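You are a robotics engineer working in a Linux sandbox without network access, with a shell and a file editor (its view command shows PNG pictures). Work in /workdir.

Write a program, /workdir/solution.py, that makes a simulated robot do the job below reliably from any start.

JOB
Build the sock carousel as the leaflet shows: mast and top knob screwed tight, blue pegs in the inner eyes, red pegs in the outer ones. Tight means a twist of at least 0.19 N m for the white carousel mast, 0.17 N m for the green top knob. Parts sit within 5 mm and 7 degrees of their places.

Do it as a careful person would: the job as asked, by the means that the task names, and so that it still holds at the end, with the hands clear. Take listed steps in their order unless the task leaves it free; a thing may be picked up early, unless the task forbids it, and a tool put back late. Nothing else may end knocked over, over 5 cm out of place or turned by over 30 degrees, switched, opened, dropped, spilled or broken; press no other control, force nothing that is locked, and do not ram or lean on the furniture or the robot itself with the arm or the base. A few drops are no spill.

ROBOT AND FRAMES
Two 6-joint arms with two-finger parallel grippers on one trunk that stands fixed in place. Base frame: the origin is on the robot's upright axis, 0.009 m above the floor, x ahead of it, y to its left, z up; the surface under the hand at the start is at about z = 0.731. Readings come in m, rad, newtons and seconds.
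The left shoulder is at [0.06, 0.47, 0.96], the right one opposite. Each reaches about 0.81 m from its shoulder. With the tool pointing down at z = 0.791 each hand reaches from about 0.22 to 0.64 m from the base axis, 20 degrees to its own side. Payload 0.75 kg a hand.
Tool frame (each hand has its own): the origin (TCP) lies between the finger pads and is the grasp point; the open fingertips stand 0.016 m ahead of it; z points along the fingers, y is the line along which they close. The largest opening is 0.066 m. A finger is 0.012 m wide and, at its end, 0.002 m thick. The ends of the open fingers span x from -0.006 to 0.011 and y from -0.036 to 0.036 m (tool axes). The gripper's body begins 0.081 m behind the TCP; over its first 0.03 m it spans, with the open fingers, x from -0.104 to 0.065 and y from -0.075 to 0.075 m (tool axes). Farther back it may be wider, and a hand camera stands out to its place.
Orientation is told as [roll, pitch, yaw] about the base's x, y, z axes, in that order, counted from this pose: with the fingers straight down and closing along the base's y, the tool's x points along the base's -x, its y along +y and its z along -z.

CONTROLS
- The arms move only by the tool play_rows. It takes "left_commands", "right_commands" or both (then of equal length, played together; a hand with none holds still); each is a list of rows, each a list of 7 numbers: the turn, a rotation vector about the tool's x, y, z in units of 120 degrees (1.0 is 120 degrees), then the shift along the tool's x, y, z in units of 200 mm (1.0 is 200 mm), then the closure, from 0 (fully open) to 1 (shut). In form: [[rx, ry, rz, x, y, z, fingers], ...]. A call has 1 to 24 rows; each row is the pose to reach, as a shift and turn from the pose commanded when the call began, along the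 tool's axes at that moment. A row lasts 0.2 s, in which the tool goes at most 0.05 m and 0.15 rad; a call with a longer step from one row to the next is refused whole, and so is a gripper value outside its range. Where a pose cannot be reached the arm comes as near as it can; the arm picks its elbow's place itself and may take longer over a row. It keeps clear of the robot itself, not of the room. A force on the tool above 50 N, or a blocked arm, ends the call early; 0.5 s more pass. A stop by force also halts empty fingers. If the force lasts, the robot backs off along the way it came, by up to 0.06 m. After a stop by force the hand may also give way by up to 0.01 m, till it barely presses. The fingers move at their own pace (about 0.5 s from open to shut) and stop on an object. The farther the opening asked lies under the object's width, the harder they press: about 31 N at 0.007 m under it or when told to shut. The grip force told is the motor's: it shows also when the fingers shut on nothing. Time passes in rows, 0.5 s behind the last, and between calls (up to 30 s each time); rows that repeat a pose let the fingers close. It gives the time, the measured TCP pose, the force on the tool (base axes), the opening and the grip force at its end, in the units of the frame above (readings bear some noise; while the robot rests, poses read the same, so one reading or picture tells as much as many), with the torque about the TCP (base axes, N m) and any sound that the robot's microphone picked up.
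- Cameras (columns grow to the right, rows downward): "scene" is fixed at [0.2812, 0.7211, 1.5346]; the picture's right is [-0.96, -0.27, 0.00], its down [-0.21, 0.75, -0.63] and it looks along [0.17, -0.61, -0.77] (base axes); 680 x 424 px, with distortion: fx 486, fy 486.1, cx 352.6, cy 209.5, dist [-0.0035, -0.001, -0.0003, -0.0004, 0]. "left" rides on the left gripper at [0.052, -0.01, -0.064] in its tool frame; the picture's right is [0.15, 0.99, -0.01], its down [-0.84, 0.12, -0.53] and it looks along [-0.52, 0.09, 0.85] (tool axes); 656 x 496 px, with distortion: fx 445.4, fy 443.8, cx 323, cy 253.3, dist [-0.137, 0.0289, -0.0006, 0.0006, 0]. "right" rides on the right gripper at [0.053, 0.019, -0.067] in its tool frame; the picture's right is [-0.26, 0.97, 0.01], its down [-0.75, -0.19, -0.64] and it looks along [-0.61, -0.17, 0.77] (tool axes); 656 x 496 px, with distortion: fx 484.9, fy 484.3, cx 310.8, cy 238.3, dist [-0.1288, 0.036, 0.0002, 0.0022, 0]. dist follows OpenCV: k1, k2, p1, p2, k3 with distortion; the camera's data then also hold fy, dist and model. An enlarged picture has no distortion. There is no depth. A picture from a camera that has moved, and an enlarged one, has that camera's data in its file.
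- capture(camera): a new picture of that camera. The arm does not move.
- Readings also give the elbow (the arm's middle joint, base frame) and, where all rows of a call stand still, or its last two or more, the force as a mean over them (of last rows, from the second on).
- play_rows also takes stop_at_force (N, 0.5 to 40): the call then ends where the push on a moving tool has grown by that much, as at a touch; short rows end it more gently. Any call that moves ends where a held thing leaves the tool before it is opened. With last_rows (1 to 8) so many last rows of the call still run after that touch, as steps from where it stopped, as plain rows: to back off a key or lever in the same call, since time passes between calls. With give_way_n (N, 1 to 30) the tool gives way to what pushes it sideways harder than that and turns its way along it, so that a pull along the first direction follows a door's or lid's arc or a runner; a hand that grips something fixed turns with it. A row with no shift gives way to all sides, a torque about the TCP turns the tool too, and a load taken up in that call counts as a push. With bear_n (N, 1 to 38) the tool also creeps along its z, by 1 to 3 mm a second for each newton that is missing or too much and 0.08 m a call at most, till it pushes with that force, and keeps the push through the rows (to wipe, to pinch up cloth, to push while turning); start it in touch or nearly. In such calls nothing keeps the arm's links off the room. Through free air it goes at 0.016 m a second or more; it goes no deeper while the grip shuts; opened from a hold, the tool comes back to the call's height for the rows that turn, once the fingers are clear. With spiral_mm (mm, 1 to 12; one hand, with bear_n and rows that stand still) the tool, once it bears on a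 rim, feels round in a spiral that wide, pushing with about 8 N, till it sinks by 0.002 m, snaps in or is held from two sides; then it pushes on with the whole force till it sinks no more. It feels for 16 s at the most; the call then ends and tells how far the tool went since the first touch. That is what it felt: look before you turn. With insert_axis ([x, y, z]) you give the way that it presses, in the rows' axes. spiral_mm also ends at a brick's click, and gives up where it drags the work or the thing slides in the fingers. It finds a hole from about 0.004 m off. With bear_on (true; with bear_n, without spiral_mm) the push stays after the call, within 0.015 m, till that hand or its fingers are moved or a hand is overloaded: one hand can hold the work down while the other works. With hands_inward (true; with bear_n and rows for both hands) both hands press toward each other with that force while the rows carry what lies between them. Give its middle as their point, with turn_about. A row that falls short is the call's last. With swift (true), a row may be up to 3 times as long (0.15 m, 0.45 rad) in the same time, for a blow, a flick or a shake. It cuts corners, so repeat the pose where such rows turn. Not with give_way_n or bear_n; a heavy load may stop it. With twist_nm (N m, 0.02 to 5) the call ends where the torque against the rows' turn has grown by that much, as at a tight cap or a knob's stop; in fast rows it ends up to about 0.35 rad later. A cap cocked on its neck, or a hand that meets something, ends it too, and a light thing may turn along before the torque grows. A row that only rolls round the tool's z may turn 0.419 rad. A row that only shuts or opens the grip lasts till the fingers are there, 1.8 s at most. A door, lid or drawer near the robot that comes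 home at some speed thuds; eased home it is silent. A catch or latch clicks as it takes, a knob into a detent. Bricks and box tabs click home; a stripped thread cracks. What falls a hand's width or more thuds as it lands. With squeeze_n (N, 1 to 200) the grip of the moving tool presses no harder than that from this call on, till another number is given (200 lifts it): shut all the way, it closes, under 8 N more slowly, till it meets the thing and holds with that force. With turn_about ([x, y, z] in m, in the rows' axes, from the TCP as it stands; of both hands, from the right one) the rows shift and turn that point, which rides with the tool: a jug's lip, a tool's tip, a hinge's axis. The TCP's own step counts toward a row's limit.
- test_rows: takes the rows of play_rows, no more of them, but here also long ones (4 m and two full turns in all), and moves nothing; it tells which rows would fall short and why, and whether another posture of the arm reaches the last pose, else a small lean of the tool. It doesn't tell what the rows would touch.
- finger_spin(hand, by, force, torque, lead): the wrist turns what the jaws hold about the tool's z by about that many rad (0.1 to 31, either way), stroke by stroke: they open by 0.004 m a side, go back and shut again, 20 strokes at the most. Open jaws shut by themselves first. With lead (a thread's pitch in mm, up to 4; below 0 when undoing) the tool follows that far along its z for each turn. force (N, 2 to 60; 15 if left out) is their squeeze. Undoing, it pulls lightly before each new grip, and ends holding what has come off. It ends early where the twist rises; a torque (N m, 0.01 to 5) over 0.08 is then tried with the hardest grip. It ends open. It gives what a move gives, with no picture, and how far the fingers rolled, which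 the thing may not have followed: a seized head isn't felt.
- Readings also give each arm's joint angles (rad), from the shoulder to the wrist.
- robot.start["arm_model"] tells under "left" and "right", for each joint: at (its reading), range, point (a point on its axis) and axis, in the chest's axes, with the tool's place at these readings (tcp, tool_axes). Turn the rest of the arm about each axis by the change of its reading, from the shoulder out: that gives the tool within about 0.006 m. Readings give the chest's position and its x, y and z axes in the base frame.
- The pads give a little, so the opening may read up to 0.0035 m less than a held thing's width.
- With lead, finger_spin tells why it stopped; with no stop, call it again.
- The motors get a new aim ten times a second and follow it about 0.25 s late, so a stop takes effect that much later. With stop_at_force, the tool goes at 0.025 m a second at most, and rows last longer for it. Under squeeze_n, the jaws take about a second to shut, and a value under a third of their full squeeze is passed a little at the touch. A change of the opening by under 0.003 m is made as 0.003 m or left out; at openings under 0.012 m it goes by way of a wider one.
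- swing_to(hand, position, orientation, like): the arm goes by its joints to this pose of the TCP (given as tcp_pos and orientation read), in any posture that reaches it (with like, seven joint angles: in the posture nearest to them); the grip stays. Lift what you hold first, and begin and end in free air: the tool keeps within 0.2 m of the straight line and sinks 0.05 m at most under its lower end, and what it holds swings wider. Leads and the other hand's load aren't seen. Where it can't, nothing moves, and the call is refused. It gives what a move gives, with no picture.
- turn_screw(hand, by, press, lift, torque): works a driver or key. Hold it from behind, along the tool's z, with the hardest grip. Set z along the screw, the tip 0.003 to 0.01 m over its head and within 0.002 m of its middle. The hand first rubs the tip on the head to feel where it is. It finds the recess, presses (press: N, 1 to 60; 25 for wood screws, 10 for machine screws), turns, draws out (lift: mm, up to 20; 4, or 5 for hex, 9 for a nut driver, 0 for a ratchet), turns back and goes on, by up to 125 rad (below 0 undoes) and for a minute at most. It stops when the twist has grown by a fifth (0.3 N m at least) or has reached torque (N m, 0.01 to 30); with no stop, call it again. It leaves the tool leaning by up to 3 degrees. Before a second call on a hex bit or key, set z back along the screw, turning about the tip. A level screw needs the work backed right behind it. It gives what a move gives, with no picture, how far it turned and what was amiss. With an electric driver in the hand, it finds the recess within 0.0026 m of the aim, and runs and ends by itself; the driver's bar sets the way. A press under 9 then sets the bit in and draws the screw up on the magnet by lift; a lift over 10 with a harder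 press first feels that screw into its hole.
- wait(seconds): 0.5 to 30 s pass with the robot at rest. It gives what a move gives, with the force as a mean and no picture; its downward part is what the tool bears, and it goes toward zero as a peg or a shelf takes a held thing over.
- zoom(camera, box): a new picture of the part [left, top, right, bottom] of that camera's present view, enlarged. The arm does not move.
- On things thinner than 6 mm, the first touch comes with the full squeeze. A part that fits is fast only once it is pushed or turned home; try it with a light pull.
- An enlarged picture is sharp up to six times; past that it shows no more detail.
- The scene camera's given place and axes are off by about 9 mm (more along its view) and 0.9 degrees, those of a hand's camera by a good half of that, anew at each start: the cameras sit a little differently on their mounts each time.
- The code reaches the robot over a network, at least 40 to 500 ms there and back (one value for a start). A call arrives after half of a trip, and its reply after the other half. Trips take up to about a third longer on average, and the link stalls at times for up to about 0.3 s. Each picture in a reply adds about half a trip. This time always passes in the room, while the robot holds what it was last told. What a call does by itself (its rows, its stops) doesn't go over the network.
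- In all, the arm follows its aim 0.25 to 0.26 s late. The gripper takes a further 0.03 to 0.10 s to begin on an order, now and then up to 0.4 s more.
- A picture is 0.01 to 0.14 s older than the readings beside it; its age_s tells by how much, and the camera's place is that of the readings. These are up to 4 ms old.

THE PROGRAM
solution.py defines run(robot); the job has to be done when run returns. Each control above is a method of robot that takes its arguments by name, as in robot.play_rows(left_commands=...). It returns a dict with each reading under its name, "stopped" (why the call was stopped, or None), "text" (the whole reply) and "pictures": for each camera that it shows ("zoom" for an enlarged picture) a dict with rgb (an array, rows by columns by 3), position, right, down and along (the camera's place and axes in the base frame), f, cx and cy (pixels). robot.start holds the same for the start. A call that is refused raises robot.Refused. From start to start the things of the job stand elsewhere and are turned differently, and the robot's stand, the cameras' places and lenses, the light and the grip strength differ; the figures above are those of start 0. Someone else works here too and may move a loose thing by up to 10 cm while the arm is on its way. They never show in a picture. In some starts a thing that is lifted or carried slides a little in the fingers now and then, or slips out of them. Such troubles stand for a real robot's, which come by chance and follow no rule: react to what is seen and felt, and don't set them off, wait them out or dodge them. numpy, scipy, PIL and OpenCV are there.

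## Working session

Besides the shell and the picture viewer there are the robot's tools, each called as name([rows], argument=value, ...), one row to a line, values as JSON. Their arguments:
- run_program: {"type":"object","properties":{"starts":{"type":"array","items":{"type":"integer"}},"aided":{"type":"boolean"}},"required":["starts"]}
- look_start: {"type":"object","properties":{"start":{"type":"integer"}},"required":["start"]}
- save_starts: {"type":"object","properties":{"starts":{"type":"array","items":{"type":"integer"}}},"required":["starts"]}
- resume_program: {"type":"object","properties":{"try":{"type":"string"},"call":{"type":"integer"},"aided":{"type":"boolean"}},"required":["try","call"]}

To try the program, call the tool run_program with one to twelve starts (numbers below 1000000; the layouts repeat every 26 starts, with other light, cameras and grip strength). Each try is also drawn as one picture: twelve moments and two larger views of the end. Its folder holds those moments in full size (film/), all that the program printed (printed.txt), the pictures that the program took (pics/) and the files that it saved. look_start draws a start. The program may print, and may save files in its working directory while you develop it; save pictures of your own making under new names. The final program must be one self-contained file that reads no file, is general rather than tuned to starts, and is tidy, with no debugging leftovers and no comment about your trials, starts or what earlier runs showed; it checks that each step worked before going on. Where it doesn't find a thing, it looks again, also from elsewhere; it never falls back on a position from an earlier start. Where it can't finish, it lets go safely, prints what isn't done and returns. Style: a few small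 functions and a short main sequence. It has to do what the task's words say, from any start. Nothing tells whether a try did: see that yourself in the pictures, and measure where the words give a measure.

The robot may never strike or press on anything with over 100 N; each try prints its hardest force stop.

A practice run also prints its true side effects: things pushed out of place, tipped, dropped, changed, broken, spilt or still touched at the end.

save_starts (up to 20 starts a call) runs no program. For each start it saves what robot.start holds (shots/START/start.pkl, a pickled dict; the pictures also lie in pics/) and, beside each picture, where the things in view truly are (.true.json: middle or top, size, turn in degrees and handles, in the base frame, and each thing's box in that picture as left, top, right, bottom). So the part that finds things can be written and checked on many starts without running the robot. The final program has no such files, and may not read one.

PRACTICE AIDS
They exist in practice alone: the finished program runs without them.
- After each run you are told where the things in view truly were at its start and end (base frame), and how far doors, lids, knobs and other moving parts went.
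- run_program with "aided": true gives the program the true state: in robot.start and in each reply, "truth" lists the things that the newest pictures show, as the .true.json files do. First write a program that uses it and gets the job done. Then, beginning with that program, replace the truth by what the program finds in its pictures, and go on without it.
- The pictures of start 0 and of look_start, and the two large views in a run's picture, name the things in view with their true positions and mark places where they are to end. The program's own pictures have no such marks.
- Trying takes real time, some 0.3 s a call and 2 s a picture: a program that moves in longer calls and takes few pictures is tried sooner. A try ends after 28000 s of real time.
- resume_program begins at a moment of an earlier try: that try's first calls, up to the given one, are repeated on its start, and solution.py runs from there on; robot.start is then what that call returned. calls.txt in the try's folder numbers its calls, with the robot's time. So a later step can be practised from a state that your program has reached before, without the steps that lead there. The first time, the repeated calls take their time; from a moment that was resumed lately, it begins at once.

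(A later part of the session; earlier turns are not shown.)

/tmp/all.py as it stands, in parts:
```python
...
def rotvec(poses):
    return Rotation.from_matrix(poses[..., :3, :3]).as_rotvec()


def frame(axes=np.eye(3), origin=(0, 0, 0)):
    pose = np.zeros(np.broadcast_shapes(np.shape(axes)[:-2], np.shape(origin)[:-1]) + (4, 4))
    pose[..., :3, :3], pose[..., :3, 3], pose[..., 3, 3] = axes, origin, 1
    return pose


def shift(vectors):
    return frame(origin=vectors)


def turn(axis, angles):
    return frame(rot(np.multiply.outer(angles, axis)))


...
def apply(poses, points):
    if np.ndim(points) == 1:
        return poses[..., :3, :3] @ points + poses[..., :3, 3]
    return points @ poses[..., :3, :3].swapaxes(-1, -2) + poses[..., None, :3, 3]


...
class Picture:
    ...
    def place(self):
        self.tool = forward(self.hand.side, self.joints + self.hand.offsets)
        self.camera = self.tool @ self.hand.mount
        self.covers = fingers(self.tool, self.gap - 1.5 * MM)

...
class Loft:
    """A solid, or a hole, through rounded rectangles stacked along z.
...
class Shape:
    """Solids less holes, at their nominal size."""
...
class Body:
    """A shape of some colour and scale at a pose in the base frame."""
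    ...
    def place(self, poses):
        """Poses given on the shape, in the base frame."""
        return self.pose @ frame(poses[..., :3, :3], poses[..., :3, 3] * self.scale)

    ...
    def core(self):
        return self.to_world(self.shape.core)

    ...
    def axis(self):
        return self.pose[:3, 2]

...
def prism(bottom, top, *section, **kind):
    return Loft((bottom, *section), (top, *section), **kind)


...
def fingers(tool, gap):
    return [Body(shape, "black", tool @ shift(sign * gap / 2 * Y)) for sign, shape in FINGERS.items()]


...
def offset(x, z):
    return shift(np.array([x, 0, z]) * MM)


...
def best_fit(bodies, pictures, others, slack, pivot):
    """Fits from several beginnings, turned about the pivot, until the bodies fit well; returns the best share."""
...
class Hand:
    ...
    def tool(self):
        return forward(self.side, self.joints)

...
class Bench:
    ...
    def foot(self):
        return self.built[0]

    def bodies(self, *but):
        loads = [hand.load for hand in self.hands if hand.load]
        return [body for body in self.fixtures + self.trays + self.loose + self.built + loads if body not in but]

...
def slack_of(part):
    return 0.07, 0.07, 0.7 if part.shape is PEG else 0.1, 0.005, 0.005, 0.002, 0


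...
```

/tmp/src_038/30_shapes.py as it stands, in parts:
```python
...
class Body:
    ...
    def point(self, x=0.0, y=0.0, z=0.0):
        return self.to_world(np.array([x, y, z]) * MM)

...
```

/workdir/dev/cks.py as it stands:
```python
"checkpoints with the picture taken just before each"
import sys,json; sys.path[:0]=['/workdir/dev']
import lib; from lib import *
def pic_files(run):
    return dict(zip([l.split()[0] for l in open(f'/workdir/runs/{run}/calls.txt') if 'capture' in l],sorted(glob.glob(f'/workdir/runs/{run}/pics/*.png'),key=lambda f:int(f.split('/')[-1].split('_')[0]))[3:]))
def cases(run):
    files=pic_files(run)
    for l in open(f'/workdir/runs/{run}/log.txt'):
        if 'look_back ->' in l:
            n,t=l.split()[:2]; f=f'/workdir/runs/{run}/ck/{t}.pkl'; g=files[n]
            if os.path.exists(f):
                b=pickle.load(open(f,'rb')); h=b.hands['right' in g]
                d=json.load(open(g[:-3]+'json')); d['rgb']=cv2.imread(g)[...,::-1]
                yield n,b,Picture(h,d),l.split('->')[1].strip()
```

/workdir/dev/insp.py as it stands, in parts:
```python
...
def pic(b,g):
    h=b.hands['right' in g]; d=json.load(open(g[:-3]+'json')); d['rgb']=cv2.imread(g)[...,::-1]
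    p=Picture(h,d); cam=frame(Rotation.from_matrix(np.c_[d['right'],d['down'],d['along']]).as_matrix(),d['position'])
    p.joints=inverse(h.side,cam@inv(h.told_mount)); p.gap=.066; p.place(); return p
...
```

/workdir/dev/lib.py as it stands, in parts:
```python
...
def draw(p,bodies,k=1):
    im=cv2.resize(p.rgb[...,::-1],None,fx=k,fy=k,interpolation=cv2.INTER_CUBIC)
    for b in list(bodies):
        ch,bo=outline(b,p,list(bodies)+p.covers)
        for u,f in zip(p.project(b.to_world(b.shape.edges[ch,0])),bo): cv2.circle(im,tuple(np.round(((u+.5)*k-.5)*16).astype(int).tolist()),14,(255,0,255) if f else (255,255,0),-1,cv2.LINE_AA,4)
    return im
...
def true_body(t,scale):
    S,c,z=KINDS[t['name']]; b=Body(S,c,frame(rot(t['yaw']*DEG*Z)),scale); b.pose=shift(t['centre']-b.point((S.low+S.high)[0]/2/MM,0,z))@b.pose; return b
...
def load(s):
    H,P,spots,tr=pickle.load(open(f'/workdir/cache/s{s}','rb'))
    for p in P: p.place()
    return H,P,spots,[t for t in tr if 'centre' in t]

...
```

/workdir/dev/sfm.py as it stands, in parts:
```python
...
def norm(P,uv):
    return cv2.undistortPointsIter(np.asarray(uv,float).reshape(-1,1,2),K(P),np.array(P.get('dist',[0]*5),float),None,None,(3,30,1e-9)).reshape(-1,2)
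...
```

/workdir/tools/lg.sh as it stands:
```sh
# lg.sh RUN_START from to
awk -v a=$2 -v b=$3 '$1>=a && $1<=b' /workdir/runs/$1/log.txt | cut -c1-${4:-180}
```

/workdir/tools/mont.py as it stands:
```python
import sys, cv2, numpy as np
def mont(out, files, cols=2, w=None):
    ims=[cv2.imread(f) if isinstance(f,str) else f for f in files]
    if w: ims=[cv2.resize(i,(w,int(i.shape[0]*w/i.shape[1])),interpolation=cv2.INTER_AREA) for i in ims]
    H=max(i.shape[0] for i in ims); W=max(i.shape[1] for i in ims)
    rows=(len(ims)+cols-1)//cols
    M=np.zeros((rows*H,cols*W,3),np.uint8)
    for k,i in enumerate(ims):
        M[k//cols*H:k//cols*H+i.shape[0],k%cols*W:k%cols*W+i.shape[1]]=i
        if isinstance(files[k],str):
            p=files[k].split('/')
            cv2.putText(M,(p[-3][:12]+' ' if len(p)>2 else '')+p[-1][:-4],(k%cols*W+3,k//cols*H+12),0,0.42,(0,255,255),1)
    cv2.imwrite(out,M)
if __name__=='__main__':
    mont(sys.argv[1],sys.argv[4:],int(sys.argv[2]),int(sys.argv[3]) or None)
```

View /workdir/view/a.png

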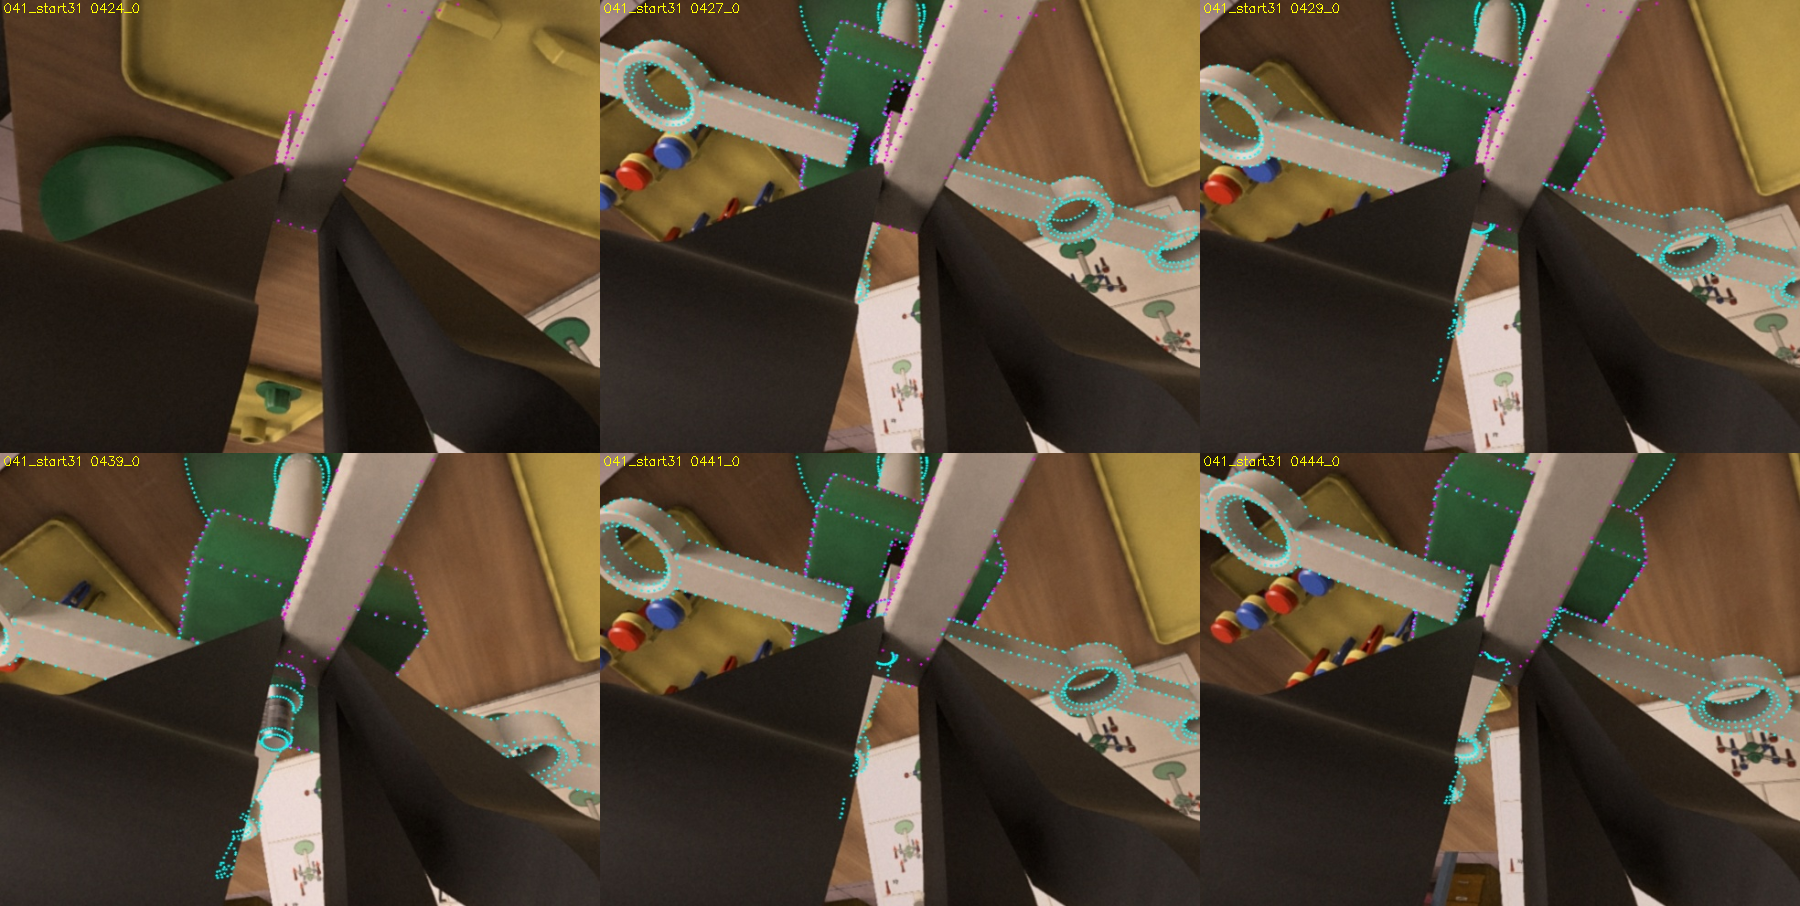

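```bash
cd /workdir; cat > /tmp/a.py <<'EOF'
import sys; sys.path[:0]=['/workdir/dev','/workdir/tools']
import lib; from lib import *
from insp import pic, pic_files
run='041_start31'; files=pic_files(run); b=pickle.load(open(f'runs/{run}/ck/859.2.pkl','rb')); TR=pickle.load(open(f'runs/{run}/truths.pkl','rb'))
h=b.hands[0]; part=[x for x in b.loose if x.shape is ARM][0]; b.loose.remove(part)
def P(n):
    p=pic(b,files[str(n)]); p.gap=.0115; p.place(); return p
p=P(429)
ts=[true_body(t,part.scale) for t in TR[429] if 'carousel arm' in t['name']]; t=max(ts,key=lambda t:t.core[2]); part.pose=shift([-.0015,0,-.001])@t.pose
oth=b.bodies()+fingers(p.tool,p.gap)
print(best_fit([part],[p],oth,slack_of(part),apply(p.tool,PAD))); hold=inv(p.tool)@part.pose; print(apply(inv(hold),PAD)*1000,hold[:3,:3])
_f=lib.fit
def f(bs,*a,**k):
    m=_f(bs,*a,**k); H=inv(p.tool)@bs[0].pose; print('    ',apply(inv(H),PAD)*1000,rotvec(H@inv(hold))/DEG,'%.2f %.0f'%m); return m
lib.fit=f
p=P(439); oth=b.bodies()+fingers(p.tool,p.gap)
for k in range(3):
    part.pose=p.tool@hold; print(best_fit([part],[p],oth,slack_of(part),apply(p.tool,PAD)))
part.pose=p.tool@hold
cv2.imwrite('view/a.png',draw(p,[part]+b.built,3)[:900,600:1500])
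EOF
OMP_NUM_THREADS=1 python /tmp/a.py
```

```text
0.7837606837606838
[ 1.33  0.61 30.57] [[ 0.99  0.01 -0.12]
 [ 0.01 -1.    0.  ]
 [-0.12 -0.   -0.99]]
     [ 2.26  0.73 30.68] [ 0.52 -0.5  -0.25] 0.73 26
     [ 2.52  0.81 30.91] [ 0.94 -0.42 -0.31] 0.77 27
     [ 2.45  0.78 30.83] [ 0.88 -0.51 -0.27] 0.77 27
     [ 4.    1.75 32.71] [ 5.73 -1.34 -0.58] 0.75 46
0.7546875
     [ 2.26  0.73 30.68] [ 0.52 -0.5  -0.25] 0.73 26
     [ 2.52  0.81 30.91] [ 0.94 -0.42 -0.31] 0.77 27
     [ 2.45  0.78 30.83] [ 0.88 -0.51 -0.27] 0.77 27
     [ 3.5   1.54 31.57] [ 5.03  1.95 -1.37] 0.80 49
0.796875
     [ 2.26  0.73 30.68] [ 0.52 -0.5  -0.25] 0.73 26
     [ 2.52  0.81 30.91] [ 0.94 -0.42 -0.31] 0.77 27
     [ 2.45  0.78 30.83] [ 0.88 -0.51 -0.27] 0.77 27
     [-8.91  1.36 31.06] [ 5.39 -4.34 -0.07] 0.92 54
0.9189189189189189
```

View /workdir/view/a.png

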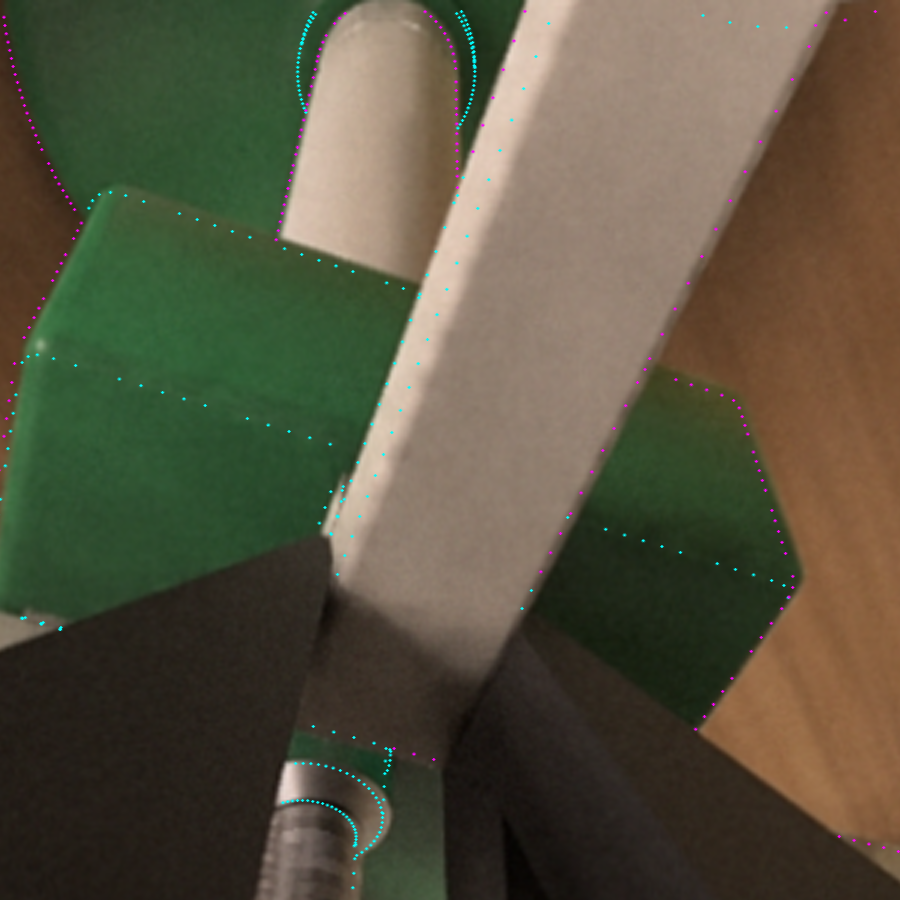

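```bash
cd /workdir; cat src/30_shapes.py; cat > /tmp/a.py <<'EOF'
import sys; sys.path[:0]=['/workdir/dev','/workdir/tools']
import lib; from lib import *
from insp import pic, pic_files
from mont import mont
cases=[]
for run in ['041_start%d'%s for s in (9,31,33,34,36,37,38)]:
    files=pic_files(run); TR=pickle.load(open(f'runs/{run}/truths.pkl','rb')); prev=''; k=0
    for l in open(f'runs/{run}/log.txt'):
        w=l.split()
        if 'CKPT' in l: ck=w[1]
        if 'shut_on ->' in prev and 'fit ARM ' in l:
            b=pickle.load(open(f'runs/{run}/ck/{ck}.pkl','rb')); n=int(w[0]); p=pic(b,files[str(n)]); p.gap=.011; p.place()
            ts=[true_body(t,b.foot.scale) for t in TR[n] if 'carousel arm' in t['name']]
            if not ts: continue
            t=max(ts,key=lambda t:t.core[2]); t.pose=shift(apply(p.tool,PAD)-t.point(2,0,29))@t.pose
            s=best_fit([t],[p],[],slack_of(t),apply(p.tool,PAD))
            if s>.6: cases.append((run,n,p,t))
        prev=l
pickle.dump(cases,open('cache/heldarms','wb')); print(len(cases))
mont('view/a.png',[draw(c[2],[c[3]],2)[:600,350:950] for c in cases[::3]][:9],3)
EOF
OMP_NUM_THREADS=1 python /tmp/a.py
```

```text
# ---------------------------------------------------------------- shapes

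class Loft:
    """A solid, or a hole, through rounded rectangles stacked along z.

    A section is (z, corner radius, half length, half width, centre x, centre y) in mm.
    """

    def __init__(self, *sections, hole=False, coloured=True):
        self.sections = np.array([np.pad(s, (0, 6 - len(s))) for s in sections], float) * MM
        self.hole, self.coloured = hole, coloured
        z, radius, length, width, x, y = self.sections.T[:, :, None]
        steps = 2 if not radius.any() else 4 if length.any() else 17
        angle = (np.arange(4)[:, None] + np.linspace(0, 1, steps)).ravel() * np.pi / 2
        rings = np.stack([x + radius * np.cos(angle) + length * np.repeat([1, -1, -1, 1], steps),
                          y + radius * np.sin(angle) + width * np.repeat([1, 1, -1, -1], steps),
                          z + 0 * angle], -1)
        self.rings = rings[:, norm(rings - np.roll(rings, 1, 1), axis=2).max(0) > 1e-9]

    def distance(self, points):
        """About the distance from the surface, below 0 inside."""
        heights, z = self.sections[:, 0], points[..., 2]
        radius, length, width, x, y = (np.interp(z, heights, c) if np.ptp(c) else c[0] for c in self.sections.T[1:])
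        dx, dy = abs(points[..., 0] - x) - length, abs(points[..., 1] - y) - width
        side = np.hypot(np.maximum(dx, 0), np.maximum(dy, 0)) + np.minimum(np.maximum(dx, dy), 0) - radius
        return np.maximum(side, np.maximum(heights[0] - z, z - heights[-1]) - self.hole * MM)

    def edges(self):
        """Rows of (point, tangent, one face's normal, the other face's normal) along the mesh's edges."""
        rings, ahead = self.rings, np.roll(self.rings, -1, 1)
        normals = unit(np.cross(ahead[1:] - rings[:-1], rings[1:] - ahead[:-1])) * (-1 if self.hole else 1)
        cap = np.broadcast_to(Z, (1,) + rings.shape[1:])
        around = np.stack([rings, ahead - rings, np.r_[-cap, normals], np.r_[normals, cap]], 2)
        along = np.stack([rings[:-1], np.diff(rings, axis=0), np.roll(normals, 1, 1), normals], 2)
        edges = np.r_[around.reshape(-1, 4, 3), along.reshape(-1, 4, 3)]
        counts = np.ceil(norm(edges[:, 1], axis=1) / (1.5 * MM) - 1e-3).astype(int)
        edges = np.repeat(edges, counts, axis=0)
        edges[:, 0] += edges[:, 1] * np.concatenate([(np.arange(n) + 0.5) / n for n in counts if n])[:, None]
        edges[:, 1] = unit(edges[:, 1])
        return edges


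class Shape:
    """Solids less holes, at their nominal size."""

    def __init__(self, *lofts):
        self.lofts = lofts
        edges = [loft.edges() for loft in lofts]
        owner = np.repeat(np.arange(len(lofts)), [len(e) for e in edges])
        edges = np.vstack(edges)
        outward = 0.2 * MM * unit(edges[:, 2] + edges[:, 3])
        exposed = (self.distance(edges[:, 0] + outward) > 0) & (self.distance(edges[:, 0] - outward) < 0)
        self.edges = edges[exposed]
        self.coloured = np.array([loft.coloured for loft in lofts])[owner[exposed]]
        self.low, self.high = self.edges[:, 0].min(0), self.edges[:, 0].max(0)
        points = random.uniform(self.low - 9 * MM, self.high + 9 * MM, (6000, 3))
        depth = self.distance(points)
        coloured = np.min([loft.distance(points) for loft in lofts if loft.coloured], 0) < 0
        self.inside = points[(depth < -MM) & coloured][:100]
        self.around = points[(depth > 3 * MM) & (depth < 8 * MM)][:100]
        self.core = self.inside.mean(0)

    def distance(self, points):
        distance = np.min([loft.distance(points) for loft in self.lofts if not loft.hole], 0)
        return np.max([distance] + [-loft.distance(points) for loft in self.lofts if loft.hole], 0)

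    def blocks(self, starts, steps):
        """Which of the segments from starts to starts + steps pass through the shape."""
        bounds = (np.array([self.low, self.high])[:, None] - starts) / (steps + 1e-12)
        enter, leave = np.maximum(bounds.min(0).max(1), 0), np.minimum(bounds.max(0).min(1), 1)
        blocked = enter < leave
        if blocked.any():
            shares = np.linspace(enter[blocked], leave[blocked], 48, axis=1)[..., None]
            blocked[blocked] = (self.distance(starts[blocked, None] + shares * steps[blocked, None]) < -0.12 * MM).any(1)
        return blocked


class Body:
    """A shape of some colour and scale at a pose in the base frame."""

    def __init__(self, shape, colour, pose, scale=1.0):
        self.shape, self.colour, self.pose, self.scale = shape, colour, pose, scale
        self.share = 0.0

    def point(self, x=0.0, y=0.0, z=0.0):
        return self.to_world(np.array([x, y, z]) * MM)

    def to_world(self, points):
        return apply(self.pose, points * self.scale)

    def to_local(self, points):
        return apply(inv(self.pose), points) / self.scale

    def place(self, poses):
        """Poses given on the shape, in the base frame."""
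        return self.pose @ frame(poses[..., :3, :3], poses[..., :3, 3] * self.scale)

    def at(self, pose):
        return Body(self.shape, self.colour, pose, self.scale)

    @property
    def core(self):
        return self.to_world(self.shape.core)

    @property
    def upright(self):
        return self.axis[2] > 0.95

    @property
    def axis(self):
        return self.pose[:3, 2]

    @property
    def yaw(self):
        return heading(self.pose[:3, 0])

    def distance(self, points):
        return self.shape.distance(self.to_local(points)) * self.scale

    def overlaps(self, other):
        return np.mean(other.distance(self.to_world(self.shape.inside)) < 0) > 0.15

    def blocks(self, starts, ends):
        starts = self.to_local(starts)
        return self.shape.blocks(starts, self.to_local(ends) - starts)


def displace(bodies, motion):
    for body in bodies:
        body.pose = motion @ body.pose


8
```

View /workdir/view/a.png

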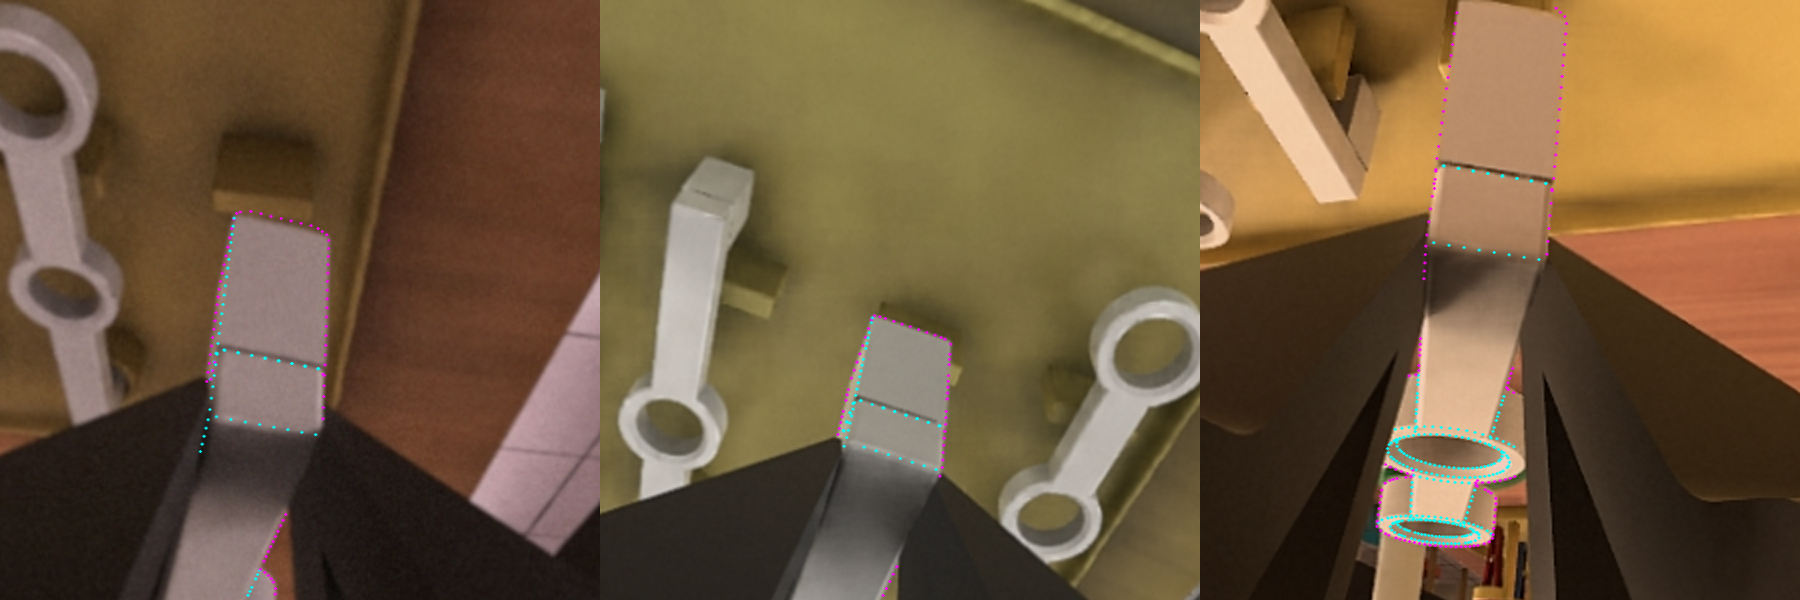

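```bash
cd /workdir; cat > /tmp/a.py <<'EOF'
import sys; sys.path[:0]=['/workdir/dev','/workdir/tools']
import lib; from lib import *
from insp import pic, pic_files
cases=pickle.load(open('cache/heldarms','rb'))
run='041_start31'; files=pic_files(run); b=pickle.load(open(f'runs/{run}/ck/859.2.pkl','rb')); TR=pickle.load(open(f'runs/{run}/truths.pkl','rb'))
part=[x for x in b.loose if x.shape is ARM][0]; b.loose.remove(part)
more=[]
for n in (424,427,429,439,444):
    p=pic(b,files[str(n)]); p.gap=.0115; p.place()
    t=part.at(p.tool@inv(offset(1.33*part.scale,30.57*part.scale)@shift(.0006*Y)@turn(Y,0)@frame(np.array(Rotation.from_matrix([[ 0.99,0.01,-0.12],[ 0.01,-1.,0.],[-0.12,-0.,-0.99]]).as_matrix()).T)@shift(-PAD)))
    more.append((run,n,p,t))
for c in (0,.3,.45,.6,.8,1):
  for w in (5.95,6):
    bar=Loft(*[(z,0,52-d,w-d,46.05) for z,d in ((22,c),(22+c+1e-3,0),(31-c-1e-3,0),(31,c))]) if c else prism(22,31,0,52,w,46.05)
    S=Shape(ARM.lofts[0],bar,*ARM.lofts[2:]); o=[]
    for run,n,p,t in cases+more:
        x=Body(S,'white',t.pose,t.scale); m=fit([x],[p],b.built if n in (427,429,439,444) else [],.002,slack_of(t),apply(p.tool,PAD)); o.append('%.2f/%.1f'%(m.share,np.arcsin(x.axis@p.tool[:3,1])/DEG))
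    print(c,w,*o)
EOF
OMP_NUM_THREADS=1 python /tmp/a.py
```

```text
0 5.95 0.85/0.0 0.85/-0.3 0.66/-0.7 0.92/-0.2 0.92/0.3 0.95/-0.0 0.75/0.7 0.61/-1.0 0.76/0.1 0.75/0.4 0.70/0.5 0.60/2.2 0.73/0.4
0 6 0.85/-0.1 0.84/-0.4 0.67/-0.9 0.94/-0.3 0.92/0.2 0.95/-0.1 0.75/0.8 0.67/-1.0 0.76/0.2 0.75/0.4 0.72/0.6 0.63/1.4 0.76/0.4
0.3 5.95 0.85/0.0 0.84/-0.0 0.65/-0.5 0.93/-0.0 0.93/0.5 0.93/0.1 0.84/0.4 0.64/-1.0 0.73/0.5 0.70/0.5 0.73/1.1 0.69/3.8 0.79/0.9
0.3 6 0.83/-0.1 0.85/-0.1 0.69/-0.7 0.92/-0.1 0.93/0.3 0.93/0.0 0.78/0.5 0.65/-1.1 0.74/0.4 0.70/0.5 0.73/1.1 0.69/3.8 0.79/1.1
0.45 5.95 0.86/0.1 0.85/0.0 0.64/-0.5 0.92/-0.1 0.91/0.6 0.93/0.2 0.79/0.4 0.64/-1.1 0.76/0.4 0.73/0.7 0.70/1.0 0.66/2.9 0.77/0.8
0.45 6 0.84/-0.0 0.86/-0.1 0.66/-0.6 0.93/-0.2 0.91/0.5 0.93/0.1 0.76/0.5 0.63/-1.1 0.75/0.7 0.72/0.7 0.68/1.0 0.65/3.0 0.77/1.0
0.6 5.95 0.85/0.3 0.85/0.0 0.64/-0.4 0.91/-0.0 0.90/0.5 0.92/0.3 0.78/0.6 0.67/-1.1 0.75/0.3 0.69/0.7 0.68/0.7 0.66/2.1 0.73/0.6
0.6 6 0.84/0.2 0.85/-0.0 0.64/-0.6 0.92/-0.1 0.91/0.5 0.92/0.3 0.75/0.6 0.65/-1.2 0.75/0.5 0.71/0.7 0.66/0.9 0.66/2.2 0.75/0.7
0.8 5.95 0.84/0.3 0.86/0.2 0.66/-0.2 0.89/0.0 0.92/0.4 0.93/0.5 0.75/0.8 0.64/-1.0 0.74/-0.1 0.68/0.3 0.64/0.3 0.62/0.9 0.69/0.2
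0.8 6 0.84/0.2 0.84/0.1 0.67/-0.4 0.89/-0.1 0.91/0.4 0.94/0.4 0.76/0.8 0.68/-1.0 0.72/-0.0 0.67/0.4 0.65/0.5 0.61/1.0 0.71/0.4
1 5.95 0.84/0.7 0.85/0.4 0.67/0.1 0.87/0.2 0.91/0.5 0.94/0.7 0.78/0.5 0.67/-0.8 0.48/-0.3 0.67/-0.1 0.66/-0.2 0.66/-0.2 0.68/-0.2
1 6 0.85/0.4 0.84/0.3 0.67/0.1 0.87/0.1 0.91/0.4 0.95/0.6 0.77/0.7 0.69/-0.8 0.71/-0.4 0.65/-0.1 0.66/-0.1 0.61/-0.1 0.69/0.0
```

```bash
cd /workdir; sh tools/lg.sh 041_start33 928 957 170; echo; sh tools/lg.sh 041_start34 948 958 170;  sh tools/lg.sh 041_start34 1073 1100 170 | grep -v "fit\|seat"; echo; sh tools/lg.sh 041_start38 440 464 170
```

```text
 931 1615.9   push 3/8:8.5 3/12:7.8 6/14:6.6 9/10:4.5 9/10:3.7 12/16:1.0 12/18:0.0 15/20:-0.8 18/25:-1.4 21/28:-2.2 24/26:-2.3 27/29:-3.2 0/1:-0.3 (0.8 1.7 -3.4)
 937 1622.1    fit FOOTx12 0.88 (-0.8 -0.7 0.0) <0.0 -0.0 -0.6> err(-0.8 -0.2 5.3)
 937 1622.1    fit ARM 0.86 (0.1 -0.3 0.3) <0.1 0.1 -0.1> err(0.1 -0.8 1.5)
 937 1622.1    fit PEG 0.79 (-0.0 0.0 -1.4) <-0.3 -0.3 -6.9> err(0.4 -1.2 1.4)
 937 1622.1    fit PEG 0.80 (-0.0 0.1 -6.3) <-0.4 -0.2 1.5> err(0.4 -1.1 1.5)
 937 1622.1    fit PEG 0.81 (-0.0 0.1 -11.2) <-0.6 0.0 8.0> err(0.3 -1.1 1.6)
 937 1622.1    fit PEG 0.20 (0.2 0.1 0.3) <-0.7 0.9 -2.1> err(0.2 -1.2 18.1)
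 937 1622.1    fit PEG 0.18 (-0.1 0.5 -3.3) <-2.0 -0.3 1.4> err(0.3 -1.2 19.5)
 937 1622.1   is_in_seat -> True rel(0.2 -0.1 -0.0) tilt 0.5
 937 1622.1 advance CKPT blue pegs real 2300
 937 1622.1  approach PEG right cost 0.6 at (357.9 -315.3 825.3) tilt 24 q[ 0.33  0.42  1.89  0.26  1.19 -2.68]
 943 1637.9   fit PEG 0.75 (0.1 0.0 -0.1) <-2.7 2.1 -13.3> err(-2.5 0.7 2.6)
 945 1639.7   fit PEG 0.79 (-0.2 0.4 -0.2) <1.3 -0.1 -14.4> err(-2.8 1.7 2.5)
 954 1648.0   settle 1.2 4.2 4.2 4.3 4.3 4.3 4.3 4.3 4.3 4.3 (2.8 -1.7 2.8)
 954 1648.0   FAILED in approach something is in the fingers' way
 954 1648.0 free_hands 
 957 1651.4 take_stock 

 952 1844.5    fit FOOTx14 0.78 (0.3 2.0 -0.5) <-0.0 0.0 -1.8> err(-0.9 5.5 2.4)
 952 1844.5    fit ARM 0.96 (0.2 -0.2 -0.1) <0.2 0.1 -0.0> err(-1.0 4.8 -1.2)
 952 1844.5    fit PEG 0.92 (-0.1 0.4 2.1) <0.5 -0.1 4.8> err(0.2 5.6 0.5)
 952 1844.5    fit PEG 0.92 (-0.1 0.4 -2.9) <0.5 -0.2 5.3> err(0.2 5.6 0.6)
 952 1844.5    fit PEG 0.92 (-0.1 0.3 -7.8) <0.5 -0.2 5.1> err(0.2 5.6 0.6)
 952 1844.5    fit PEG 0.26 (0.3 0.1 -1.2) <-0.9 1.8 1.3> err(0.0 5.0 12.3)
 952 1844.5    fit PEG 0.19 (0.5 0.3 -1.5) <-1.4 2.0 3.7> err(0.1 5.0 16.9)
 952 1844.5   is_in_seat -> True rel(0.0 0.3 0.9) tilt 0.4
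 952 1844.5 advance CKPT red pegs real 2542
 952 1844.5  approach PEG right cost 1.1 at (370.0 -210.1 819.3) tilt 45 q[ 0.52  0.84  1.27  0.36  1.73 -2.69]
 956 1857.1   fit PEG 0.05 (0.7 -1.2 -0.3) <-0.2 0.3 -11.0> err(9.8 -27.4 19.6)
 956 1857.1   FAILED in approach a part is not where it was
 956 1857.1 free_hands 
 956 1857.1 take_stock 
1073 2125.8 take_stock -> foot (349.3 69.3 746.3) scale 0.925 PEG(360.0 -162.9 756.7)/101/0.93 PEG(484.4 -330.5 800.7)/1/0.78 PEG(478.7 -286.1 800.7)/0/0.71
1073 2125.8 advance CKPT red pegs real 2781
1073 2125.8  press_home 
1073 2125.8 advance CKPT red pegs real 2781
1073 2125.8  inspect PEG(360.0 -162.9 756.7)
1091 2183.8  inspect -> (360.2 -162.9 756.8)[ 0.16  0.97 -0.18]err(2.6 4.7 -0.3)
1091 2183.8  approach PEG right cost 1.1 at (478.4 -279.9 823.3) tilt 45 q[ 0.67  0.88  1.19 -0.59  1.62  2.38]
1099 2202.1  approach -> F[3.5 3.2 2.6] T[-0.29  0.12 -0.13] gap 32.9
1100 2203.4  shut_on -> w 21.8 F[-3.9 -1.5  4.5] T[ 0.22 -0.17  0.19] gap 20.4

 440  858.4    fit FOOTx5 0.67 (0.1 0.1 -0.3) <0.0 0.0 0.4> err(-2.2 1.7 3.5)
 440  858.4    fit HUB 0.98 (-0.0 0.1 0.3) <0.3 0.4 -0.0> err(-2.2 1.7 1.8)
 440  858.4    fit ARM 0.89 (-0.0 0.0 -0.3) <1.0 1.0 0.0> err(-2.6 0.7 2.0)
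 440  858.4    fit ARM 0.90 (0.0 -0.0 -5.2) <1.0 1.1 0.0> err(-2.6 0.7 2.0)
 440  858.4   is_in_seat -> True rel(0.0 0.0 -0.0) tilt 0.0
 440  858.4 advance CKPT white arms real 1170
 440  858.4 advance CKPT white arms real 1170
 440  858.4  approach ARM left cost 1.6 at (450.0 183.6 797.4) tilt 24 q[-0.48  0.59  1.69 -0.56  0.76  1.58]
 446  875.4   fit ARM 1.00 (0.8 -2.2 -1.0) <3.4 0.5 -0.2> err(-1.5 -1.9 0.3)
 448  877.7   fit ARM 0.91 (-0.6 -1.6 -0.9) <0.4 -0.0 0.2> err(-2.1 -3.4 -0.5)
 450  880.5  approach -> F[-9.8  5.8  4.2] T[ 0.16  0.21 -0.16] gap 22.7
 451  881.6  shut_on -> w 12.0 F[-5.2  4.3  4.9] T[ 0.38  0.21 -0.13] gap 11.2
 453  884.1  fit ARM 0.88 (-0.0 -0.3 -0.4) <-0.6 0.1 -0.5> err(-1.9 -4.5 -2.1)
 453  884.1  put_on 
 456  892.1   line_up left cost 0.4 at (328.7 -45.1 974.7) tilt 19 q[-1.14  0.62  0.97  0.14  1.26 -0.45] nudge(0.0 0.0 0.0)
 457  892.1    fit ARM 0.79 (-1.9 2.0 4.4) <2.2 1.6 -0.1> err(-1.7 1.4 4.7)
 457  892.1    watch_load 
 463  907.7     fit ARM 0.79 (-1.3 0.4 0.1) <-3.3 1.5 0.1> err(-2.3 1.2 4.6)
 463  907.7     fit ARM/2p 0.37 (1.3 -3.3 -3.2) <0.6 -5.6 3.0> err(-0.5 -2.6 0.3)
 463  907.7     FAILED in watch_load a part is not where it was
 463  907.7 free_hands 
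 463  907.7 take_stock 
```

```bash
cd /workdir; sh tools/lg.sh 041_start38 546 620 170 | grep -v FOOTx
```

```text
 546 1066.5 take_stock -> foot (345.3 -61.2 749.1) scale 1.000 ARM(402.9 240.2 776.1)/2/0.90 ARM(353.0 245.2 776.7)/1/0.86 KNOB(576.0 237.6 759.3)/1/0.96 PEG(325.3 -289.4
 546 1066.5 advance CKPT white arms real 1425
 546 1066.5  hand_over 
 551 1089.7   approach ARM right cost 6.8 at (366.2 31.5 1061.6) tilt 32 q[0.92 0.51 0.93 0.32 1.24 0.93]
 553 1094.8    fit ARM 0.82 (-1.6 -2.6 -1.4) <5.1 1.5 3.4> err(-2.4 -0.3 3.0)
 555 1097.2    fit ARM 0.86 (-0.6 -0.5 1.0) <0.5 0.0 -0.3> err(-3.0 -0.7 3.9)
 558 1101.0   approach -> F[ 4.4  6.8 -4.5] T[ 0.22 -0.18 -0.13] gap 22.4
 559 1102.1   shut_on -> w 10.5 F[1.3 1.9 0.2] T[ 0.17 -0.33 -0.15] gap 9.0
 563 1106.5   fit ARM 0.79 (-2.9 -0.1 1.3) <0.6 -1.2 -0.9> err(-6.4 -0.4 3.8)
 563 1106.5  put_on 
 569 1127.9   line_up right cost 1.0 at (303.6 -40.0 955.6) tilt 90 q[ 1.42  0.48  2.04 -1.98  1.29 -2.16] nudge(0.0 0.0 0.0)
 570 1127.9    fit ARM 0.83 (-0.1 0.1 0.0) <0.5 -0.0 -0.4> err(-8.7 2.6 0.6)
 570 1127.9    fit HUB 0.91 (0.1 0.0 -0.4) <0.6 0.8 -0.0> err(-3.3 1.1 0.9)
 572 1130.0    fit ARM 0.64 (-2.7 0.7 1.8) <6.1 -2.2 1.1> err(-11.5 3.2 2.4)
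 572 1130.0    fit HUB 0.80 (0.1 0.1 0.3) <0.3 0.3 2.3> err(-3.1 1.0 0.6)
 574 1133.9    fit ARM 0.75 (1.2 1.5 -1.9) <-5.1 2.1 -4.0> err(-9.4 6.1 0.5)
 574 1133.9    fit HUB 0.88 (-0.3 0.1 0.0) <0.3 0.4 0.2> err(-3.6 1.1 1.6)
 577 1137.4    fit ARM 0.83 (0.2 -1.2 -0.1) <-0.5 0.7 2.4> err(-10.6 3.1 -0.1)
 577 1137.4    fit HUB 0.87 (0.6 0.0 0.1) <0.4 0.4 3.3> err(-3.5 1.4 0.6)
 580 1141.9   line_up -> off(-0.0 -0.8 27.1)
 582 1144.5   lower -> left 22.7 off(0.5 0.2 23.3) <-0.3 -1.3 0.0> F[-1.4 -2.3 12.4] T[-0.27 -0.01  0.09] gap 9.0
 583 1144.5    fit ARM 0.79 (-2.1 -0.5 0.5) <1.1 -1.0 1.1> err(-12.0 3.5 0.4)
 583 1144.5    fit HUB 0.95 (1.0 0.0 -0.2) <-0.3 -0.3 -0.0> err(-3.8 0.9 0.1)
 583 1144.5   has_entered -> False
 584 1147.9   line_up right cost 1.0 at (303.6 -40.0 955.6) tilt 90 q[ 1.42  0.48  2.04 -1.98  1.29 -2.16] nudge(0.0 0.0 0.0)
 585 1147.9    fit ARM 0.67 (0.2 0.3 0.8) <2.4 -0.9 0.6> err(-12.3 4.3 2.5)
 585 1147.9    fit HUB 0.94 (0.3 0.0 -0.2) <0.2 0.3 0.0> err(-3.4 1.2 1.0)
 587 1150.2    fit ARM 0.74 (-0.6 -0.1 -0.3) <-0.9 0.1 -0.7> err(-12.7 4.3 1.7)
 587 1150.2    fit HUB 0.92 (-0.2 0.0 -0.0) <0.3 0.3 0.0> err(-3.6 1.3 1.0)
 591 1155.0    settle 0.7 1.5 2.4 2.3 2.0 1.6 (-1.0 0.9 -0.9)
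 591 1155.0   line_up -> off(-1.0 0.9 28.1)
 593 1157.4   lower -> left 23.2 off(-0.5 1.8 23.7) <-0.1 -1.4 0.5> F[-0.2 -2.7 12.1] T[-0.26  0.    0.07] gap 9.0
 594 1157.4    fit ARM 0.80 (-2.7 0.6 1.0) <1.6 -0.7 0.3> err(-15.2 4.6 2.8)
 594 1157.4    fit HUB 0.94 (0.8 -0.0 -0.1) <-0.3 -0.3 0.6> err(-3.1 0.3 0.2)
 594 1157.4   has_entered -> False
 595 1159.7   line_up right cost 1.0 at (303.6 -40.0 955.6) tilt 90 q[ 1.42  0.48  2.04 -1.98  1.29 -2.16] nudge(-1.7 -0.4 0.0)
 596 1159.7    fit ARM 0.57 (-3.2 0.3 0.2) <4.5 -3.7 3.8> err(-18.4 4.5 2.9)
 596 1159.7    fit HUB 0.92 (-0.5 -0.0 0.3) <0.1 0.1 0.0> err(-3.7 0.8 0.4)
 606 1170.7    settle 1.8 5.8 5.9 5.8 5.9 6.0 5.9 6.0 6.0 6.0 (-4.2 3.8 2.0)
 606 1170.7    FAILED in line_up the part would not line up with its seat
 606 1170.7 free_hands 
 606 1170.7  put_down 
 620 1198.6   lower -> left 6.4 off(2.9 1.6 6.6) <0.4 -0.3 -0.1> F[4.6 3.  2.1] T[-0.18 -0.02  0.01] gap 9.0
```

```bash
cd /workdir; python tools/mont.py view/a.png 3 620 runs/041_start33/fits/094[35]_0.jpg runs/041_start34/fits/0956_0.jpg runs/041_start38/fits/0457_0.jpg runs/041_start38/fits/0463_[01].jpg; grep -n "" runs/041_start33/calls.txt | sed -n 937,957p | tr '\n' ';'
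```

```text
937:937 1622.2 s capture;938:938 1628.2 s play_rows;939:939 1629.0 s swing_to;940:940 1634.4 s play_rows;941:941 1637.2 s play_rows;942:942 1637.9 s swing_to;943:943 1638.0 s capture;944:944 1639.7 s play_rows;945:945 1639.8 s capture;946:946 1641.3 s play_rows;947:947 1642.1 s play_rows;948:948 1643.4 s play_rows;949:949 1644.1 s play_rows;950:950 1644.9 s play_rows;951:951 1645.7 s play_rows;952:952 1646.5 s play_rows;953:953 1647.2 s play_rows;954:954 1648.0 s play_rows;955:955 1649.0 s play_rows;956:956 1649.8 s play_rows;957:957 1651.4 s play_rows;
```

View /workdir/view/a.png

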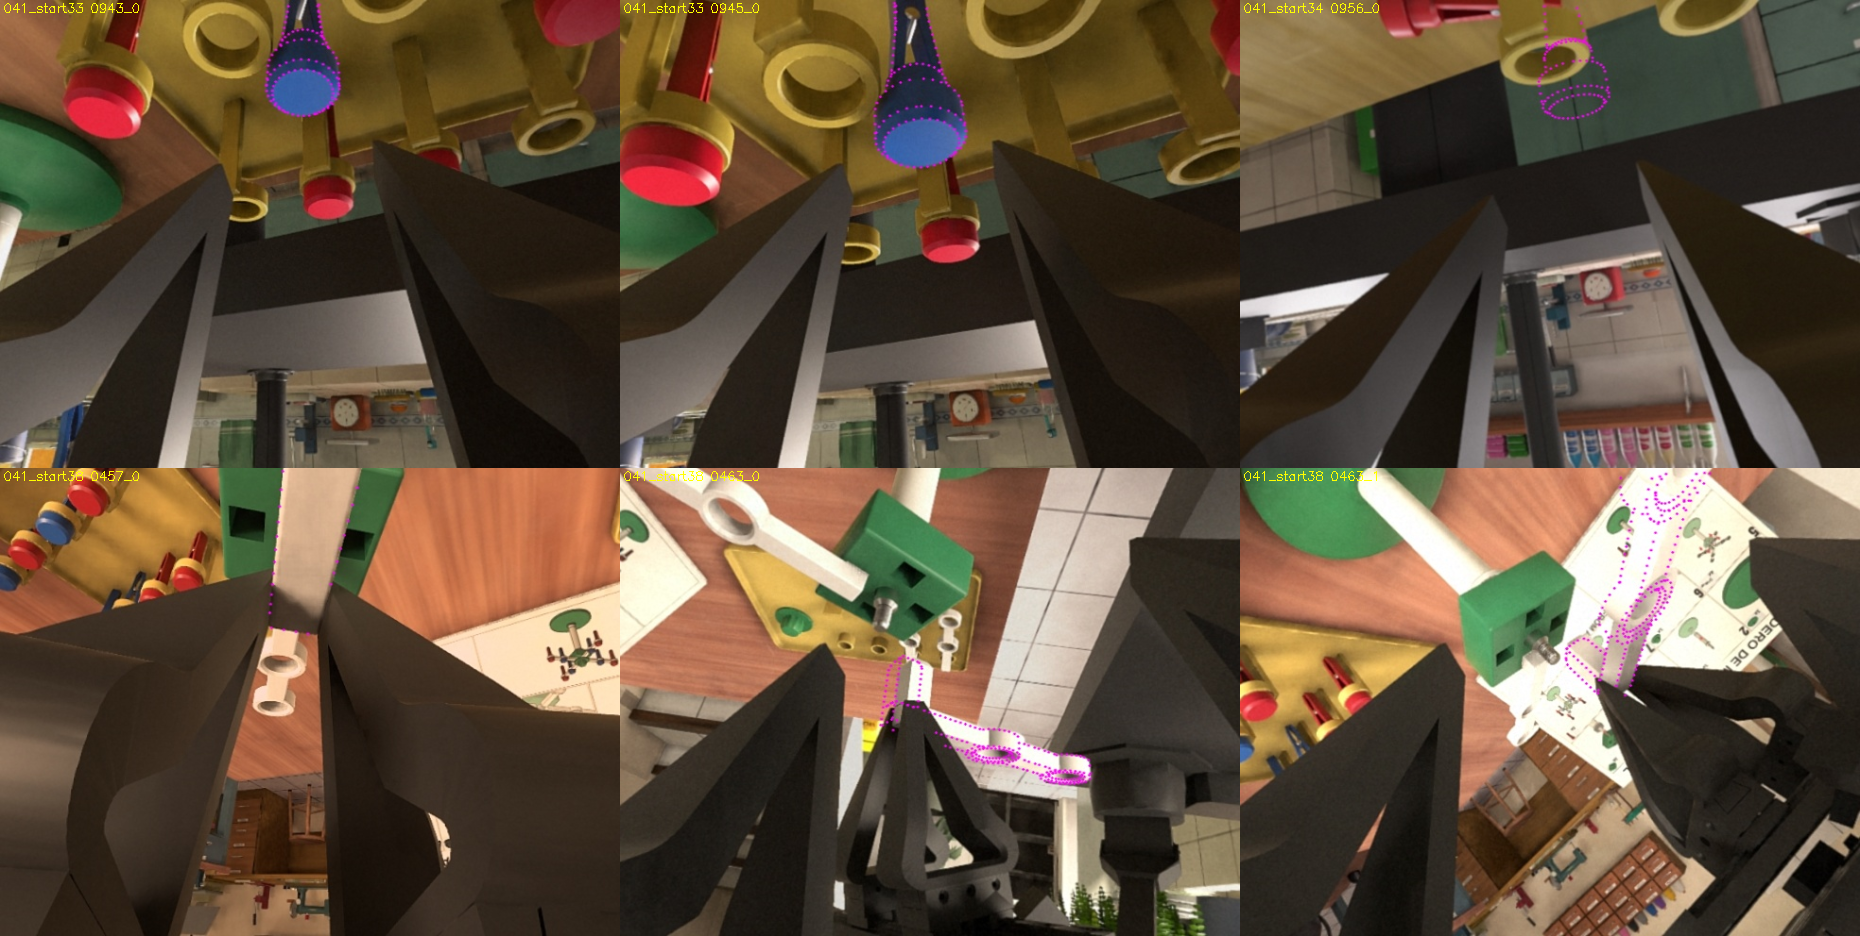

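```bash
cd /workdir; grep "get_bearings ->" runs/041_start34/log.txt | tr ')' '\n' | grep -c PEG;  grep "get_bearings ->" runs/041_start3[46]/log.txt | sed 's/.*KNOB//'; python - <<'EOF'
import pickle,numpy as np
for r in (34,):
    TR=pickle.load(open(f'/workdir/runs/041_start{r}/truths.pkl','rb')); seen=[]
    for n,T in TR.items():
        for t in T:
            if 'red' in t['name'] and 'peg' in t['name'] and t['centre'][2]<.83 and not any(np.linalg.norm(np.subtract(t['centre'],c))<.006 for c in seen): seen.append(t['centre']); print(r,n,t['centre'],t['tilt'])
EOF
```

```text
8
(548.2 -216.2 754.9)/1/0.93 PEG(453.1 -248.8 796.5)/0/0.82 PEG(403.5 -335.9 800.4)/1/0.81 PEG(398.9 -291.6 800.4)/1/0.74 PEG(416.8 -237.1 797.8)/4/0.68 PEG(364.2 -210.2 796.7)/0/0.82 PEG(486.4 -327.4 800.0)/1/0.75 PEG(472.9 -194.8 800.5)/0/0.73 PEG(481.8 -283.1 800.2)/1/0.68
(490.7 364.2 747.8)/1/0.95 PEG(398.4 -211.1 800.5)/0/0.79 PEG(309.4 -270.5 801.2)/1/0.70 PEG(393.3 -160.9 800.7)/1/0.69 PEG(299.3 -170.1 801.2)/1/0.66 PEG(404.4 -320.3 751.7)/90/0.83 PEG(294.1 -120.1 801.1)/0/0.68 PEG(388.2 -110.8 800.4)/1/0.68 PEG(304.4 -220.4 801.2)/0/0.67
34 7 [0.47, -0.201, 0.784] 0
34 7 [0.362, -0.215, 0.78] 0
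34 7 [0.478, -0.29, 0.784] 0
34 7 [0.482, -0.334, 0.784] 0
34 821 [0.355, -0.184, 0.76] 100
```

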